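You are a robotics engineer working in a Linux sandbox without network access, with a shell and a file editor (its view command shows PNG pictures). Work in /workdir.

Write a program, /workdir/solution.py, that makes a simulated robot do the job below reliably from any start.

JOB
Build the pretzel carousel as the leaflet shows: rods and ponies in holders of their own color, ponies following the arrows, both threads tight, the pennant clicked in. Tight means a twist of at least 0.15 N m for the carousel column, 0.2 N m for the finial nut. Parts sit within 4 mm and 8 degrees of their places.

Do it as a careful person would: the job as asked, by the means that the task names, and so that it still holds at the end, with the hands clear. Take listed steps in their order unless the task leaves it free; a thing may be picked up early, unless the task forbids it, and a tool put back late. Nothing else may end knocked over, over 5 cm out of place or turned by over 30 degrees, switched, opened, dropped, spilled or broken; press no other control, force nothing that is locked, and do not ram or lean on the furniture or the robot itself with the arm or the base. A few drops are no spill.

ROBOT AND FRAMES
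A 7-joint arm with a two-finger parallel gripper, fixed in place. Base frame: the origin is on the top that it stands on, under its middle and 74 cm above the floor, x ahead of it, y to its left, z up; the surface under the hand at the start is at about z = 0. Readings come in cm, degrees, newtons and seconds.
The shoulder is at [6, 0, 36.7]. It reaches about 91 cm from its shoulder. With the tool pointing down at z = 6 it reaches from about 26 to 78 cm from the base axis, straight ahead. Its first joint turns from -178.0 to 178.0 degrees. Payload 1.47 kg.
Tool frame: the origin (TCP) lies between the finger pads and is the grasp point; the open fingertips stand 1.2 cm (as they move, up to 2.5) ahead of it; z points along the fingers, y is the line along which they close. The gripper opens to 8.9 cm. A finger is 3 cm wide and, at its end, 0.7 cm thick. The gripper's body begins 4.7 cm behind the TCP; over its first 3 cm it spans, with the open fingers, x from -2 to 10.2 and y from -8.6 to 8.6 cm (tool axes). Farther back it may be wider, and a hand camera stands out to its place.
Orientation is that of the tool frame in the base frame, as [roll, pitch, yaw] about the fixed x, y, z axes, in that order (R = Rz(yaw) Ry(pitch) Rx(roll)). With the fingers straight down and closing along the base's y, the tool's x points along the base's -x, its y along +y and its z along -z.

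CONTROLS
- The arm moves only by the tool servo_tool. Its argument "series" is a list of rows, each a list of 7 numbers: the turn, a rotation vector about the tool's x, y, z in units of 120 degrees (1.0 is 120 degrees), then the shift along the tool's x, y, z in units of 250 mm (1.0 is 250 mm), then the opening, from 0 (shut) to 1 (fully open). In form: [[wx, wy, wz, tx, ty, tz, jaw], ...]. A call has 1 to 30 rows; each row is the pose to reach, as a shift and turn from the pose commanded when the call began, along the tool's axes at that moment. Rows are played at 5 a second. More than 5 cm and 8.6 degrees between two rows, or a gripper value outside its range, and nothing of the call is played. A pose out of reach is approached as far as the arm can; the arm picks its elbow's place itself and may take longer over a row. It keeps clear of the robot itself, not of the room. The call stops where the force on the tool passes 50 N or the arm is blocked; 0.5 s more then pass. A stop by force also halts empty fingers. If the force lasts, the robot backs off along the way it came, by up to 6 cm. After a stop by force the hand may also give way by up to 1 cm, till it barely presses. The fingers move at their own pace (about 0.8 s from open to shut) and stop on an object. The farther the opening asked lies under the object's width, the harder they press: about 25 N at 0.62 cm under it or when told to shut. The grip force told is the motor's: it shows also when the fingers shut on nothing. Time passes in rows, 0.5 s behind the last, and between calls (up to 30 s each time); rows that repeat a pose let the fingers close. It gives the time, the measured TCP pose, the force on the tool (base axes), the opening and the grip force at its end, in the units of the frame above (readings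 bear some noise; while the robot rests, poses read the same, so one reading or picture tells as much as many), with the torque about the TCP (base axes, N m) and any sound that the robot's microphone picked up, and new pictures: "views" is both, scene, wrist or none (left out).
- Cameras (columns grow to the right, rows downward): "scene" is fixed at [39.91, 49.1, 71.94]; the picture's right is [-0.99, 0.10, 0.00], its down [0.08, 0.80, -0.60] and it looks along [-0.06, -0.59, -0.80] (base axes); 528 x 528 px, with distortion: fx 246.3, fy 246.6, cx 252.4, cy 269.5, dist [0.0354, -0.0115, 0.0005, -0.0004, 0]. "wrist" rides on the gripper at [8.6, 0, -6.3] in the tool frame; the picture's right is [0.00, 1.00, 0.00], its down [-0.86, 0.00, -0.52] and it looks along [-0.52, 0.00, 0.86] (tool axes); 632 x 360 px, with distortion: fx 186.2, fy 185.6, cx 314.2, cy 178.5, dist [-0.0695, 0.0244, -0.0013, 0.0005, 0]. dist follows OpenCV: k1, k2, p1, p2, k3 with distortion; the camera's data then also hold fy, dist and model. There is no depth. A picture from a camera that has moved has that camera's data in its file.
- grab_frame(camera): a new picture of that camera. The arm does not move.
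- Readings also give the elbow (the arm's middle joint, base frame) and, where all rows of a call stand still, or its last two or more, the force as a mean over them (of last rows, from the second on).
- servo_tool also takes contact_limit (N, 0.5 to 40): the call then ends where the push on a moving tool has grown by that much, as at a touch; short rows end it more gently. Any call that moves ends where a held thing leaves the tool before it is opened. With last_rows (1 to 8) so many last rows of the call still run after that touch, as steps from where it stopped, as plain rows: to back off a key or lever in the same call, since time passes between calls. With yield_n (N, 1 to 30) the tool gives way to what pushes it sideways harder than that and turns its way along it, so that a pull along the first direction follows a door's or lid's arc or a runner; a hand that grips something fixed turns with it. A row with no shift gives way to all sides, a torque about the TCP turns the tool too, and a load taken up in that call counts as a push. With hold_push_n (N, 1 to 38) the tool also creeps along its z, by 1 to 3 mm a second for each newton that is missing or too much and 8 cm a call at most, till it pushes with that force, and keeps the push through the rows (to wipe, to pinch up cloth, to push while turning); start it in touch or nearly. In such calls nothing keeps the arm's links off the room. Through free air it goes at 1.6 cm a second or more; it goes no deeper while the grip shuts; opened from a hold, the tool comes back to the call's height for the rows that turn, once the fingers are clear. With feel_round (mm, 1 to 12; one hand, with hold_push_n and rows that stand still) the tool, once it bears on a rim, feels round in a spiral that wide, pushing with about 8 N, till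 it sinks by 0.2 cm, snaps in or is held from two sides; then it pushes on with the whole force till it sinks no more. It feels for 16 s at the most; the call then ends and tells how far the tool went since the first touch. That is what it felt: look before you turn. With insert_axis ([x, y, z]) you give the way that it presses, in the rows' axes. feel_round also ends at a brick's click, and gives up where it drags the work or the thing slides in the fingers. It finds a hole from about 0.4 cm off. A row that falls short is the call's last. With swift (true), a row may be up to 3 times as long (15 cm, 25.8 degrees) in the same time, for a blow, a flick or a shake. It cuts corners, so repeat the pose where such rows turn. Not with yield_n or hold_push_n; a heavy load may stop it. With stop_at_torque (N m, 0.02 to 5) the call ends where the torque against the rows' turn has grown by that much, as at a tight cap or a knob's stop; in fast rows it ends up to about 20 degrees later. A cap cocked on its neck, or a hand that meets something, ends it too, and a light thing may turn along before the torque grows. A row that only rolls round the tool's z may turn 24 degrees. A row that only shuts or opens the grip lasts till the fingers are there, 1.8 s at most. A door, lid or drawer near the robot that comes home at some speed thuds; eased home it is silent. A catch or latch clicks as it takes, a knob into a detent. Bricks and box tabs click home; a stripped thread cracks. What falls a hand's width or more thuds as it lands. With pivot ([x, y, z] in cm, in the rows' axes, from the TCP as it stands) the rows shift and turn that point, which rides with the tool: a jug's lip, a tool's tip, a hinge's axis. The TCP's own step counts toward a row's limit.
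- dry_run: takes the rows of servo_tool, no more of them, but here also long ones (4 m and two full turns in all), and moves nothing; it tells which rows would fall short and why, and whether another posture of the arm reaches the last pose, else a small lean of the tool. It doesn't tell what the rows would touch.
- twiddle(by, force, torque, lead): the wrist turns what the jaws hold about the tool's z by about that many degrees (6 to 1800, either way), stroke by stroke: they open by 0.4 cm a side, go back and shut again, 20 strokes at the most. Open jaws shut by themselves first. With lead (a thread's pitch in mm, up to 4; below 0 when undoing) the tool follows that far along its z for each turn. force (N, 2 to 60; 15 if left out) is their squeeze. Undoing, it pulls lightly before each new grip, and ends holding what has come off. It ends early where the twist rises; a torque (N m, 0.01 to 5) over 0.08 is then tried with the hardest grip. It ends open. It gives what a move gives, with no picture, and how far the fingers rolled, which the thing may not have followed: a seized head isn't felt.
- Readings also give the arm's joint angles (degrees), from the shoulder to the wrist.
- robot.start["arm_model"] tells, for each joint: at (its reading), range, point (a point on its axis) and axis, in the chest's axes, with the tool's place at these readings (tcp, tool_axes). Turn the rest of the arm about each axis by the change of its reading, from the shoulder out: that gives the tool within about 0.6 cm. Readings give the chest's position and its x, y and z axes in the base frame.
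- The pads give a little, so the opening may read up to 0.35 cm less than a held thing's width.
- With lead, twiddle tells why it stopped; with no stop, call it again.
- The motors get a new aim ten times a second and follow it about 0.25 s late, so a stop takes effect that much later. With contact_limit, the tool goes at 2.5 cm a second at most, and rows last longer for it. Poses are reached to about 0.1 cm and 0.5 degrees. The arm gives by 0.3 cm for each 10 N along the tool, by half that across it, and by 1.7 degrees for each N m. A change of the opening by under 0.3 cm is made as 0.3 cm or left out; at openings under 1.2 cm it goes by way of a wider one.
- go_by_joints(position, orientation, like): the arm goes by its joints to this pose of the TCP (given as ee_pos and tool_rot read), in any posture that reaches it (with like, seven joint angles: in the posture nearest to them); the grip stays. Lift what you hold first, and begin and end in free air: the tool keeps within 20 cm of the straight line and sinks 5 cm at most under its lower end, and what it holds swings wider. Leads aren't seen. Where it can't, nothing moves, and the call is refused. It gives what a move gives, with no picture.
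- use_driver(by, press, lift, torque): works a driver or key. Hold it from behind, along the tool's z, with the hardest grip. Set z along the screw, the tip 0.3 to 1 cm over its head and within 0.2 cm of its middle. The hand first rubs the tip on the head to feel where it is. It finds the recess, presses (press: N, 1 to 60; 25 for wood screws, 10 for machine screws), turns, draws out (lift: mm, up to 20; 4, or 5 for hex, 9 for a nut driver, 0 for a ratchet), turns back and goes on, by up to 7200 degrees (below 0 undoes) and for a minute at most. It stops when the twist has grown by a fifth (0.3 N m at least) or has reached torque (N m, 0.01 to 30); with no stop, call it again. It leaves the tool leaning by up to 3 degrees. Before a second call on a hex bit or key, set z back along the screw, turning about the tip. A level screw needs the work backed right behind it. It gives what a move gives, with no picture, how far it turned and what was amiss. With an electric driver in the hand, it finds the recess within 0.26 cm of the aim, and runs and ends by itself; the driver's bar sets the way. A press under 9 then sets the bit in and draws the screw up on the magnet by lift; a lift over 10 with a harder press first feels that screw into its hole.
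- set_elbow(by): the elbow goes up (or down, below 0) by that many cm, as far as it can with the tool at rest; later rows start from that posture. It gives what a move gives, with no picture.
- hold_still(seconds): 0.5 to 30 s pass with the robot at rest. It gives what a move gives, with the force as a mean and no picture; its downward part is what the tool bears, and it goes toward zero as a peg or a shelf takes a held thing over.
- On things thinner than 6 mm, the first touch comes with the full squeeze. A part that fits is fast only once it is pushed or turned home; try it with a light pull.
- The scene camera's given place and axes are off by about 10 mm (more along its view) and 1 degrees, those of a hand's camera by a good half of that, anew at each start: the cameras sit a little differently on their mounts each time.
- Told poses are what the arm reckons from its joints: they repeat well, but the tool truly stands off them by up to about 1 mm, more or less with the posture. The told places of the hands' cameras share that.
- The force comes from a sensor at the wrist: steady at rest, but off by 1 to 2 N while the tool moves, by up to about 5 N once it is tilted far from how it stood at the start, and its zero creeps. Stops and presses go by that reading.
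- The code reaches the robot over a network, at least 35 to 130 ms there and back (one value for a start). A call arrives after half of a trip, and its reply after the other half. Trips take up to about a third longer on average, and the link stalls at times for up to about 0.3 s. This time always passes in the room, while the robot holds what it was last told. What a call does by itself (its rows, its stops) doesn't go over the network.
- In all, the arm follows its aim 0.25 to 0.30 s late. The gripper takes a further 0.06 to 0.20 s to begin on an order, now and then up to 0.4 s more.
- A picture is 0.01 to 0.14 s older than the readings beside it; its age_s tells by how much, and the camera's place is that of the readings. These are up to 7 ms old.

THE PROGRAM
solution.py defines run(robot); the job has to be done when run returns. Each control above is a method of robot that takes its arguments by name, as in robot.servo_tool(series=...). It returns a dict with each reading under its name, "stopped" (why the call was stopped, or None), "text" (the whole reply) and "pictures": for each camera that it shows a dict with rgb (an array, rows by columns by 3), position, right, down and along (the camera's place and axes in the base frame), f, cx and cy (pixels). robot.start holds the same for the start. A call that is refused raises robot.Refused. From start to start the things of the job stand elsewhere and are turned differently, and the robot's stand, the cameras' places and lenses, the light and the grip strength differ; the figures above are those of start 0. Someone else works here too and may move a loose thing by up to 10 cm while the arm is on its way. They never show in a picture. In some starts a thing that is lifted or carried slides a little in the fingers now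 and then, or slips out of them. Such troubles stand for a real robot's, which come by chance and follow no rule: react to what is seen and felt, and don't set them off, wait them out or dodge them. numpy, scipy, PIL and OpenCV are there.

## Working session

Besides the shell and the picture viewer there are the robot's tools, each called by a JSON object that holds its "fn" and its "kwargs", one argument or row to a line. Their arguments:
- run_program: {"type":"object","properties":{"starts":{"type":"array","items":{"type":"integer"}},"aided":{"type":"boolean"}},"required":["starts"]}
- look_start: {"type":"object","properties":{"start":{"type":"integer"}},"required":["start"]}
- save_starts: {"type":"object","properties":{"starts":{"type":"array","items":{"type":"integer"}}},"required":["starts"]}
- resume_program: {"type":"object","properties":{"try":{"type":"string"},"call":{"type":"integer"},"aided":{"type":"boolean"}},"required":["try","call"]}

Start 0 reads:
time: 0.0
ee_pos: [10.28, -41.91, 25.21]
tool_rot: [-180.0, 0.0, -179.9]
contact_force: [0.0, 0.0, 0.0]
torque: [0.0, 0.0, 0.0]
gripper_width: 8.87
gripper_force: 0.2
joint angles: [-86.1, -3.5, 1.9, 134.0, 0.1, 49.5, 95.6]
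elbow: [6.41, -3.39, 66.29]
chest position: [0.01, 0.01, 36.71]
chest axes: [[1.0, 0.0004, 0.0], [-0.0004, 1.0, 0.0], [0.0, 0.0, 1.0]]
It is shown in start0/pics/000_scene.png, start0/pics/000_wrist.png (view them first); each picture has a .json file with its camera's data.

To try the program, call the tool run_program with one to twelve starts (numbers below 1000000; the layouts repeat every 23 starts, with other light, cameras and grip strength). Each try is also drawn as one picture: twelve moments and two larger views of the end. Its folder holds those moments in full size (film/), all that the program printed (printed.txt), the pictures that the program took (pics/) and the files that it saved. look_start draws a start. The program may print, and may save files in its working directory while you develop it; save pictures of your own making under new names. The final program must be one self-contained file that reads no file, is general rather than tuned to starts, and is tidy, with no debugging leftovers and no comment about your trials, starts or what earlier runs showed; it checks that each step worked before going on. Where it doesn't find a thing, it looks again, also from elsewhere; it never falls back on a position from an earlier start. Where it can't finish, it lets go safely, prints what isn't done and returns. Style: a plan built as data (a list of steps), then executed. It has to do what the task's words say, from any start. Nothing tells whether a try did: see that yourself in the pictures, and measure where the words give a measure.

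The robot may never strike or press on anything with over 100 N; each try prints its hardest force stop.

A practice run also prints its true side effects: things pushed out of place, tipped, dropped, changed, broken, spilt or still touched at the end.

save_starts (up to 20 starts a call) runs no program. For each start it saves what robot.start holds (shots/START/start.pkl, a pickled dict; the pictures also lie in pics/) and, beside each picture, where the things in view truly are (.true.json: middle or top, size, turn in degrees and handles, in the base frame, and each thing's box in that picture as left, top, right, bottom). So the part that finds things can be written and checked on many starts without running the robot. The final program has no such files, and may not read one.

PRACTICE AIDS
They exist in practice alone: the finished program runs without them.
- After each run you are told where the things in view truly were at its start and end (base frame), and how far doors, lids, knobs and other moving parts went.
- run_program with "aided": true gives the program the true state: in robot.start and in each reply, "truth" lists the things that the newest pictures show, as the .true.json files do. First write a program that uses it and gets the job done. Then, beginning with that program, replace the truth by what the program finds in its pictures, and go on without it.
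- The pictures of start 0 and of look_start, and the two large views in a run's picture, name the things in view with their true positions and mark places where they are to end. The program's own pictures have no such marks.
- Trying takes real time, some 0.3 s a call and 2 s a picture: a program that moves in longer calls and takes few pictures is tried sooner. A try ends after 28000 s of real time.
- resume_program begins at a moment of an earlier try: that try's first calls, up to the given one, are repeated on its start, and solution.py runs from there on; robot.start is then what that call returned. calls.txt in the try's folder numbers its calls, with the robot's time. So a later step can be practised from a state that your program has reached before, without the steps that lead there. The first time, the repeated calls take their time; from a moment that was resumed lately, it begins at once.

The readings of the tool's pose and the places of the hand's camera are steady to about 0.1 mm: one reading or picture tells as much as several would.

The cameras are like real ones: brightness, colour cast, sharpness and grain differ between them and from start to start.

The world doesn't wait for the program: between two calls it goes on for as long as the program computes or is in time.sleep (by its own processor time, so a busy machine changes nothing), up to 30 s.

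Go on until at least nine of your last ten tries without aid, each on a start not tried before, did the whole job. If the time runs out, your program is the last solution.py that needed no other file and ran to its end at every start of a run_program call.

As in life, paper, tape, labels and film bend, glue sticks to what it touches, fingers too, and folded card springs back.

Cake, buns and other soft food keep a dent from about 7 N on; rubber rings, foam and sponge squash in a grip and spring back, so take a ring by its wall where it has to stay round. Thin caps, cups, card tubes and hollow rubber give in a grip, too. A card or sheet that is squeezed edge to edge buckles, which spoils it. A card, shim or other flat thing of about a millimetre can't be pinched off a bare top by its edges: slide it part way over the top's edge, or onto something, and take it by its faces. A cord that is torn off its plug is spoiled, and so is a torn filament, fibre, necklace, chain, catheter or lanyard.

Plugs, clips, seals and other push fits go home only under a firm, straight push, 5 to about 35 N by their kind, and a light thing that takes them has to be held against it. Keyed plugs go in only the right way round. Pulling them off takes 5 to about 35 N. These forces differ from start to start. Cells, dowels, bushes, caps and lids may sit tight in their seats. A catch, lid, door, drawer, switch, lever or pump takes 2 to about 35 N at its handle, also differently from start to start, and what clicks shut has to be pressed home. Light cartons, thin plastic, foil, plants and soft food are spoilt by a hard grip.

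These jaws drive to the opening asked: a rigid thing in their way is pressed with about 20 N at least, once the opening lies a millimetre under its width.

```bash
cd /workdir; ls -laR . | head -50; cat start0/pics/*.json; nproc; free -g; python3 -c "import numpy, scipy, cv2, PIL; print(numpy.__version__, scipy.__version__, cv2.__version__, PIL.__version__)"; python3 --version
```

```text
.:
total 16
drwxr-xr-x  4 agent agent 4096 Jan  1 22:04 .
drwxr-xr-x 22 root  root  4096 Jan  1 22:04 ..
drwxr-xr-x  2 agent agent 4096 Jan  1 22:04 pics
drwxr-xr-x  3 agent agent 4096 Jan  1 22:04 start0

./pics:
total 8
drwxr-xr-x 2 agent agent 4096 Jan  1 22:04 .
drwxr-xr-x 4 agent agent 4096 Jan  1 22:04 ..

./start0:
total 12
drwxr-xr-x 3 agent agent 4096 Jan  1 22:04 .
drwxr-xr-x 4 agent agent 4096 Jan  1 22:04 ..
drwxr-xr-x 2 agent agent 4096 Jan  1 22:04 pics

./start0/pics:
total 728
drwxr-xr-x 2 agent agent   4096 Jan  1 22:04 .
drwxr-xr-x 3 agent agent   4096 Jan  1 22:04 ..
-rw-r--r-- 1 agent agent    273 Jan  1  1970 000_scene.json
-rw-r--r-- 1 agent agent 420815 Jan  1  1970 000_scene.png
-rw-r--r-- 1 agent agent    271 Jan  1  1970 000_wrist.json
-rw-r--r-- 1 agent agent 304633 Jan  1  1970 000_wrist.png
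{"position": [39.91, 49.1, 71.94], "right": [-0.9947, 0.1028, 0.0], "down": [0.0825, 0.7985, -0.5964], "along": [-0.0613, -0.5932, -0.8027], "f": 246.3, "cx": 252.4, "cy": 269.5, "fy": 246.6, "dist": [0.0354, -0.0115, 0.0005, -0.0004, 0], "model": "radial", "age_s": 0.047}{"position": [1.62, -42.0, 31.67], "right": [-0.0001, 1.0, 0.0009], "down": [0.8569, -0.0003, 0.5155], "along": [0.5155, 0.0009, -0.8569], "f": 186.2, "cx": 314.2, "cy": 178.5, "fy": 185.6, "dist": [-0.0695, 0.0244, -0.0013, 0.0005, 0], "model": "radial", "age_s": 0.035}2
               total        used        free      shared  buff/cache   available
Mem:               3           0           3           0           0           3
Swap:              0           0           0
2.3.5 1.16.1 4.12.0 12.3.0
Python 3.13.15
```

View /workdir/start0/pics/000_scene.png

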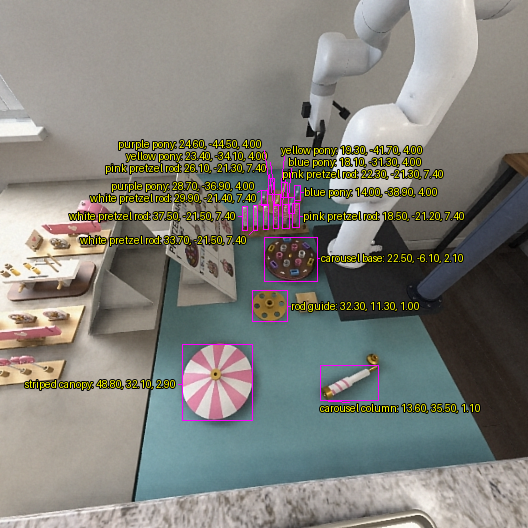

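View /workdir/start0/pics/000_wrist.png

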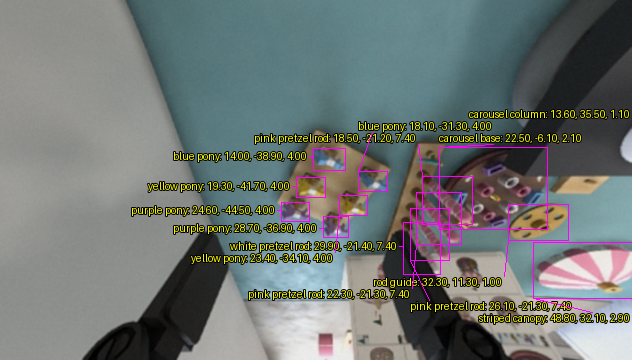

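{"fn": "save_starts", "kwargs": {
  "starts": [0,1,2,3,4,5,6,7,8,9,10,11]
}}

```text
shots/0: start.pkl, pics/000_scene.true.json, pics/000_wrist.true.json
shots/1: start.pkl, pics/000_scene.true.json, pics/000_wrist.true.json
shots/2: start.pkl, pics/000_scene.true.json, pics/000_wrist.true.json
shots/3: start.pkl, pics/000_scene.true.json, pics/000_wrist.true.json
shots/4: start.pkl, pics/000_scene.true.json, pics/000_wrist.true.json
shots/5: start.pkl, pics/000_scene.true.json, pics/000_wrist.true.json
shots/6: start.pkl, pics/000_scene.true.json, pics/000_wrist.true.json
shots/7: start.pkl, pics/000_scene.true.json, pics/000_wrist.true.json
shots/8: start.pkl, pics/000_scene.true.json, pics/000_wrist.true.json
shots/9: start.pkl, pics/000_scene.true.json, pics/000_wrist.true.json
shots/10: start.pkl, pics/000_scene.true.json, pics/000_wrist.true.json
shots/11: start.pkl, pics/000_scene.true.json, pics/000_wrist.true.json
```

{"fn": "save_starts", "kwargs": {
  "starts": [12,13,14,15,16,17,18,19,20,21,22]
}}

```text
shots/12: start.pkl, pics/000_scene.true.json, pics/000_wrist.true.json
shots/13: start.pkl, pics/000_scene.true.json, pics/000_wrist.true.json
shots/14: start.pkl, pics/000_scene.true.json, pics/000_wrist.true.json
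shots/15: start.pkl, pics/000_scene.true.json, pics/000_wrist.true.json
shots/16: start.pkl, pics/000_scene.true.json, pics/000_wrist.true.json
shots/17: start.pkl, pics/000_scene.true.json, pics/000_wrist.true.json
shots/18: start.pkl, pics/000_scene.true.json, pics/000_wrist.true.json
shots/19: start.pkl, pics/000_scene.true.json, pics/000_wrist.true.json
shots/20: start.pkl, pics/000_scene.true.json, pics/000_wrist.true.json
shots/21: start.pkl, pics/000_scene.true.json, pics/000_wrist.true.json
shots/22: start.pkl, pics/000_scene.true.json, pics/000_wrist.true.json
```

```bash
cd /workdir; ls -R shots/0; cat shots/0/pics/000_scene.true.json; echo; python3 -c "
import pickle
s=pickle.load(open('shots/0/start.pkl','rb'))
for k,v in s.items():
    if k=='pictures':
        for c,p in v.items(): print(c,{a:(b if a!='rgb' else b.shape) for a,b in p.items()})
    else: print(k,':',v)
"
```

```text
shots/0:
pics
start.pkl

shots/0/pics:
000_scene.json
000_scene.png
000_scene.true.json
000_wrist.json
000_wrist.png
000_wrist.true.json
{"time_s": 0.0, "things": [{"name": "carousel base", "centre": [22.5, -6.1, 2.1], "size": [18.4, 18.4, 4.2], "yaw": 90.0, "tilt": 0, "foot_top_z": [0.0, 4.2], "box": [264, 237, 317, 281]}, {"name": "rod guide", "centre": [32.3, 11.3, 1.0], "size": [11.0, 10.8, 2.0], "yaw": -90.0, "tilt": 0, "foot_top_z": [0.0, 2.0], "box": [252, 290, 287, 321]}, {"name": "pink pretzel rod", "centre": [18.5, -21.2, 7.4], "size": [1.5, 1.5, 12.4], "yaw": 89.0, "tilt": 0, "foot_top_z": [1.2, 13.6], "box": [292, 203, 299, 227]}, {"name": "white pretzel rod", "centre": [29.9, -21.4, 7.4], "size": [1.5, 1.5, 12.4], "yaw": 89.0, "tilt": 0, "foot_top_z": [1.2, 13.6], "box": [263, 204, 268, 229]}, {"name": "pink pretzel rod", "centre": [22.3, -21.3, 7.4], "size": [1.5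, 1.5, 12.4], "yaw": 89.0, "tilt": 0, "foot_top_z": [1.2, 13.6], "box": [282, 204, 289, 228]}, {"name": "white pretzel rod", "centre": [33.7, -21.5, 7.4], "size": [1.5, 1.5, 12.4], "yaw": 89.0, "tilt": 0, "foot_top_z": [1.2, 13.6], "box": [253, 205, 257, 230]}, {"name": "pink pretzel rod", "centre": [26.1, -21.3, 7.4], "size": [1.5, 1.5, 12.4], "yaw": 89.0, "tilt": 0, "foot_top_z": [1.2, 13.6], "box": [273, 204, 278, 228]}, {"name": "white pretzel rod", "centre": [37.5, -21.5, 7.4], "size": [1.5, 1.5, 12.4], "yaw": 89.0, "tilt": 0, "foot_top_z": [1.2, 13.6], "box": [242, 206, 247, 230]}, {"name": "blue pony", "centre": [18.1, -31.3, 4.0], "size": [5.4, 0.8, 6.0], "yaw": -118.0, "tilt": 0, "foot_top_z": [1.0, 7.0], "box": [288, 197, 294, 213]}, {"name": "yellow pony", "centre": [23.4, -34.1, 4.0], "size": [5.4, 0.8, 6.0], "yaw": -118.0, "tilt": 0, "foot_top_z": [1.0, 7.0], "box": [274, 194, 280, 205]}, {"name": "purple pony", "centre": [28.7, -36.9, 4.0], "size": [5.4, 0.8, 6.0], "yaw": -118.0, "tilt": 0, "foot_top_z": [1.0, 7.0], "box": [261, 190, 267, 205]}, {"name": "blue pony", "centre": [14.0, -38.9, 4.0], "size": [5.4, 0.8, 6.0], "yaw": -118.0, "tilt": 0, "foot_top_z": [1.0, 7.0], "box": [294, 185, 300, 200]}, {"name": "yellow pony", "centre": [19.3, -41.7, 4.0], "size": [5.4, 0.8, 6.0], "yaw": -118.0, "tilt": 0, "foot_top_z": [1.0, 7.0], "box": [281, 182, 287, 197]}, {"name": "purple pony", "centre": [24.6, -44.5, 4.0], "size": [5.4, 0.8, 6.0], "yaw": -118.0, "tilt": 0, "foot_top_z": [1.0, 7.0], "box": [268, 178, 274, 194]}, {"name": "striped canopy", "centre": [48.8, 32.1, 2.9], "size": [18.4, 18.4, 5.8], "yaw": 166.0, "tilt": 0, "foot_top_z": [0.0, 5.8], "box": [182, 344, 252, 420]}, {"name": "carousel column", "centre": [13.6, 35.5, 1.1], "size": [3.0, 3.0, 17.1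], "yaw": -161.0, "tilt": 93, "foot_top_z": [-0.9, 3.1], "box": [320, 365, 378, 400]}]}
stopped : None
text : time: 0.0
ee_pos: [10.28, -41.91, 25.21]
tool_rot: [-180.0, 0.0, -179.9]
contact_force: [0.0, 0.0, 0.0]
torque: [0.0, 0.0, 0.0]
gripper_width: 8.87
gripper_force: 0.2
joint angles: [-86.1, -3.5, 1.9, 134.0, 0.1, 49.5, 95.6]
elbow: [6.41, -3.39, 66.29]
chest position: [0.01, 0.01, 36.71]
chest axes: [[1.0, 0.0004, 0.0], [-0.0004, 1.0, 0.0], [0.0, 0.0, 1.0]]
time : 0.0
ee_pos : [10.28, -41.91, 25.21]
tool_rot : [-180.0, 0.0, -179.9]
contact_force : [0.0, 0.0, 0.0]
torque : [0.0, 0.0, 0.0]
gripper_width : 8.87
gripper_force : 0.2
joint angles : [-86.1, -3.5, 1.9, 134.0, 0.1, 49.5, 95.6]
elbow : [6.41, -3.39, 66.29]
chest position : [0.01, 0.01, 36.71]
chest axes : [[1.0, 0.0004, 0.0], [-0.0004, 1.0, 0.0], [0.0, 0.0, 1.0]]
scene {'position': array([39.91, 49.1 , 71.94]), 'right': array([-0.9947,  0.1028,  0.    ]), 'down': array([ 0.0825,  0.7985, -0.5964]), 'along': array([-0.0613, -0.5932, -0.8027]), 'f': 246.3, 'cx': 252.4, 'cy': 269.5, 'fy': 246.6, 'dist': array([ 0.0354, -0.0115,  0.0005, -0.0004,  0.    ]), 'model': 'radial', 'age_s': 0.047, 'rgb': (528, 528, 3)}
wrist {'position': array([  1.62, -42.  ,  31.67]), 'right': array([-1.e-04,  1.e+00,  9.e-04]), 'down': array([ 8.569e-01, -3.000e-04,  5.155e-01]), 'along': array([ 0.5155,  0.0009, -0.8569]), 'f': 186.2, 'cx': 314.2, 'cy': 178.5, 'fy': 185.6, 'dist': array([-0.0695,  0.0244, -0.0013,  0.0005,  0.    ]), 'model': 'radial', 'age_s': 0.035, 'rgb': (360, 632, 3)}
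arm_model : {'at': [-86.09, -3.5, 1.9, 134.02, 0.12, 49.48, 95.63], 'range': [[-175.0, 175.0], [-116.0, 118.0], [-175.0, 175.0], [-3.0, 181.0], [-175.0, 175.0], [-95.0, 178.0], [-175.0, 175.0]], 'point': [[6.0, 0.0, 0.0], [6.0, 0.0, 0.0], [5.88, 1.79, 29.25], [6.41, -3.43, 29.57], [9.52, -34.34, 13.21], [9.52, -34.34, 13.21], [10.28, -41.9, 3.51]], 'axis': [[0.0, 0.0, 1.0], [0.9977, 0.0682, 0.0], [-0.0042, 0.0609, 0.9981], [0.9949, 0.1013, -0.002], [0.0757, -0.7564, -0.6498], [0.995, 0.0999, -0.0004], [-0.0005, 0.0001, -1.0]], 'slides': [False, False, False, False, False, False, False], 'tcp': [10.27, -41.9, -11.47], 'tool_axes': [[-1.0, -0.0018, 0.0005], [-0.0018, 1.0, 0.0001], [-0.0005, 0.0001, -1.0]]}
```

```bash
cd /workdir; mkdir -p v; python3 -c "
import pickle,cv2,numpy as np
ims=[]
for i in range(23):
    s=pickle.load(open(f'shots/{i}/start.pkl','rb'))
    im=s['pictures']['scene']['rgb'][:,:,::-1].copy()
    print(i,im.shape,s['ee_pos'],s['tool_rot'],s['pictures']['scene']['position'],s['pictures']['scene']['f'],s['pictures']['wrist']['f'],s['pictures']['wrist']['rgb'].shape, s['joint angles'], s['chest position'])
    cv2.putText(im,str(i),(5,25),0,1,(0,0,255),2)
    ims.append(im)
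for k in range(0,23,6):
    g=ims[k:k+6]
    while len(g)<6: g.append(np.zeros_like(ims[0]))
    cv2.imwrite(f'v/m{k}.png',np.vstack([np.hstack(g[:3]),np.hstack(g[3:])]))
s=pickle.load(open('shots/0/start.pkl','rb'))
im=s['pictures']['scene']['rgb'][:,:,::-1]
cv2.imwrite('v/s0.png',cv2.resize(im[160:440,140:420],None,fx=4,fy=4,interpolation=cv2.INTER_CUBIC))
"
```

```text
0 (528, 528, 3) [10.28, -41.91, 25.21] [-180.0, 0.0, -179.9] [39.91 49.1  71.94] 246.3 186.2 (360, 632, 3) [-86.1, -3.5, 1.9, 134.0, 0.1, 49.5, 95.6] [0.01, 0.01, 36.71]
1 (528, 528, 3) [46.28, 0.96, 28.12] [-180.0, 0.0, 179.9] [21.86 64.06 71.97] 214.7 186.2 (360, 632, 3) [78.5, -31.9, -70.2, 133.2, -33.9, 63.2, -151.7] [0.02, -0.02, 36.69]
2 (528, 528, 3) [12.55, 45.43, 27.4] [-180.0, 0.0, 180.0] [21.82 64.15 55.92] 217.1 186.2 (360, 632, 3) [76.4, 1.4, 5.4, 124.5, -0.2, 54.1, -98.1] [-0.01, 0.0, 36.68]
3 (528, 528, 3) [46.02, -4.87, 31.73] [-179.9, 0.0, 180.0] [ 21.8  -64.11  71.94] 219.5 186.2 (360, 632, 3) [-48.0, -15.5, 38.4, 131.1, 10.8, 61.5, 164.2] [0.01, 0.01, 36.7]
4 (528, 528, 3) [25.59, -32.67, 33.6] [-180.0, 0.0, 179.9] [  5.78 -64.1   56.21] 227.1 186.2 (360, 632, 3) [-64.0, -17.4, 4.6, 133.2, 1.5, 64.2, 119.7] [0.01, -0.0, 36.71]
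5 (528, 528, 3) [40.16, 35.17, 35.39] [180.0, 0.0, -179.9] [22.21 49.44 55.77] 199.7 186.2 (360, 632, 3) [39.7, 3.0, 6.3, 108.9, -0.4, 68.1, -134.0] [0.0, 0.0, 36.72]
6 (528, 528, 3) [44.82, -11.67, 30.81] [-180.0, 0.0, -179.9] [ 22.13 -49.26  55.84] 199.7 186.2 (360, 632, 3) [-105.2, -53.2, 70.0, 127.8, 49.6, 81.3, 123.3] [-0.0, -0.01, 36.71]
7 (528, 528, 3) [39.77, -28.04, 28.26] [180.0, 0.0, -180.0] [ 22.14 -49.7   55.68] 199.7 186.2 (360, 632, 3) [-42.2, -2.9, 2.5, 127.8, 0.2, 55.0, 140.2] [-0.0, 0.02, 36.7]
8 (528, 528, 3) [51.43, -14.39, 24.92] [180.0, 0.1, -180.0] [22.02 63.9  56.12] 269.5 186.2 (360, 632, 3) [-123.3, -62.6, 84.3, 117.3, 63.1, 82.3, 119.8] [-0.01, -0.0, 36.7]
9 (528, 528, 3) [6.89, -46.11, 30.82] [180.0, 0.0, 180.0] [ 39.21 -49.74  55.89] 199.7 186.2 (360, 632, 3) [-88.7, -0.5, -0.2, 120.7, 0.0, 59.8, 91.1] [0.01, -0.01, 36.71]
10 (528, 528, 3) [49.2, 20.68, 27.93] [-179.9, 0.0, 179.9] [ 5.39 49.46 71.79] 244.4 186.2 (360, 632, 3) [9.5, 4.9, 16.5, 119.5, -1.7, 55.8, -153.0] [-0.01, 0.01, 36.7]
11 (528, 528, 3) [23.33, -40.96, 32.62] [-180.0, 0.0, -180.0] [39.97 48.96 56.05] 206.3 186.2 (360, 632, 3) [-69.1, -4.5, 2.0, 122.1, 0.2, 62.3, 112.8] [0.0, 0.01, 36.68]
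12 (528, 528, 3) [45.64, 7.45, 30.75] [-179.9, 0.0, -179.9] [21.85 49.41 71.77] 224.3 186.2 (360, 632, 3) [89.1, -36.5, -68.0, 130.1, -36.0, 69.8, -140.1] [-0.01, -0.01, 36.7]
13 (528, 528, 3) [45.8, -6.68, 26.89] [-179.9, 0.0, 180.0] [39.72 49.14 71.94] 239.6 186.2 (360, 632, 3) [-98.5, -54.1, 74.8, 131.7, 53.4, 76.5, 129.3] [-0.0, -0.0, 36.69]
14 (528, 528, 3) [26.61, 24.94, 28.34] [180.0, 0.0, 180.0] [ 40.06 -48.98  72.04] 228.1 186.2 (360, 632, 3) [43.3, -26.2, 6.8, 149.2, 3.6, 56.9, -132.6] [-0.0, -0.0, 36.69]
15 (528, 528, 3) [36.92, -25.72, 35.18] [180.0, 0.0, -179.8] [ 39.75 -63.94  56.11] 233.0 186.2 (360, 632, 3) [-46.4, -13.9, 6.1, 127.3, 1.6, 66.5, 138.7] [-0.01, 0.0, 36.7]
16 (528, 528, 3) [29.33, 37.63, 28.47] [180.0, 0.0, -180.0] [ 5.29 64.22 71.89] 211.7 186.2 (360, 632, 3) [51.5, -2.3, 6.6, 126.8, 0.4, 55.5, -122.1] [0.01, 0.01, 36.69]
17 (528, 528, 3) [51.82, -12.98, 26.57] [180.0, 0.0, -179.9] [39.87 64.06 71.98] 212.8 186.2 (360, 632, 3) [60.4, 47.3, -91.5, 117.6, 50.3, 72.7, 128.4] [0.0, -0.02, 36.69]
18 (528, 528, 3) [21.87, -28.53, 28.57] [180.0, 0.1, 179.9] [40.05 49.13 71.92] 212.9 186.2 (360, 632, 3) [-65.3, -25.7, 4.1, 148.6, 2.2, 57.0, 117.3] [0.0, -0.0, 36.69]
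19 (528, 528, 3) [29.54, 26.55, 29.01] [180.0, 0.0, -179.8] [39.74 64.21 55.89] 227.1 186.2 (360, 632, 3) [40.2, -20.0, 7.8, 143.1, 3.2, 56.8, -134.3] [0.02, -0.0, 36.71]
20 (528, 528, 3) [45.3, -9.47, 28.92] [180.0, 0.0, 180.0] [21.89 63.95 56.07] 240.7 186.2 (360, 632, 3) [-102.5, -54.5, 72.1, 129.7, 51.9, 79.7, 125.5] [0.01, -0.01, 36.73]
21 (528, 528, 3) [46.12, 3.49, 33.68] [180.0, 0.0, 179.9] [22.23 49.17 71.91] 253.3 186.2 (360, 632, 3) [87.4, -44.2, -65.9, 126.2, -40.4, 78.8, -141.2] [0.02, 0.0, 36.7]
22 (528, 528, 3) [49.31, 20.48, 26.21] [-180.0, 0.0, -180.0] [22.2  63.79 56.28] 215.6 186.2 (360, 632, 3) [9.1, 6.3, 16.6, 120.9, -2.2, 53.1, -153.0] [0.02, -0.01, 36.7]
```

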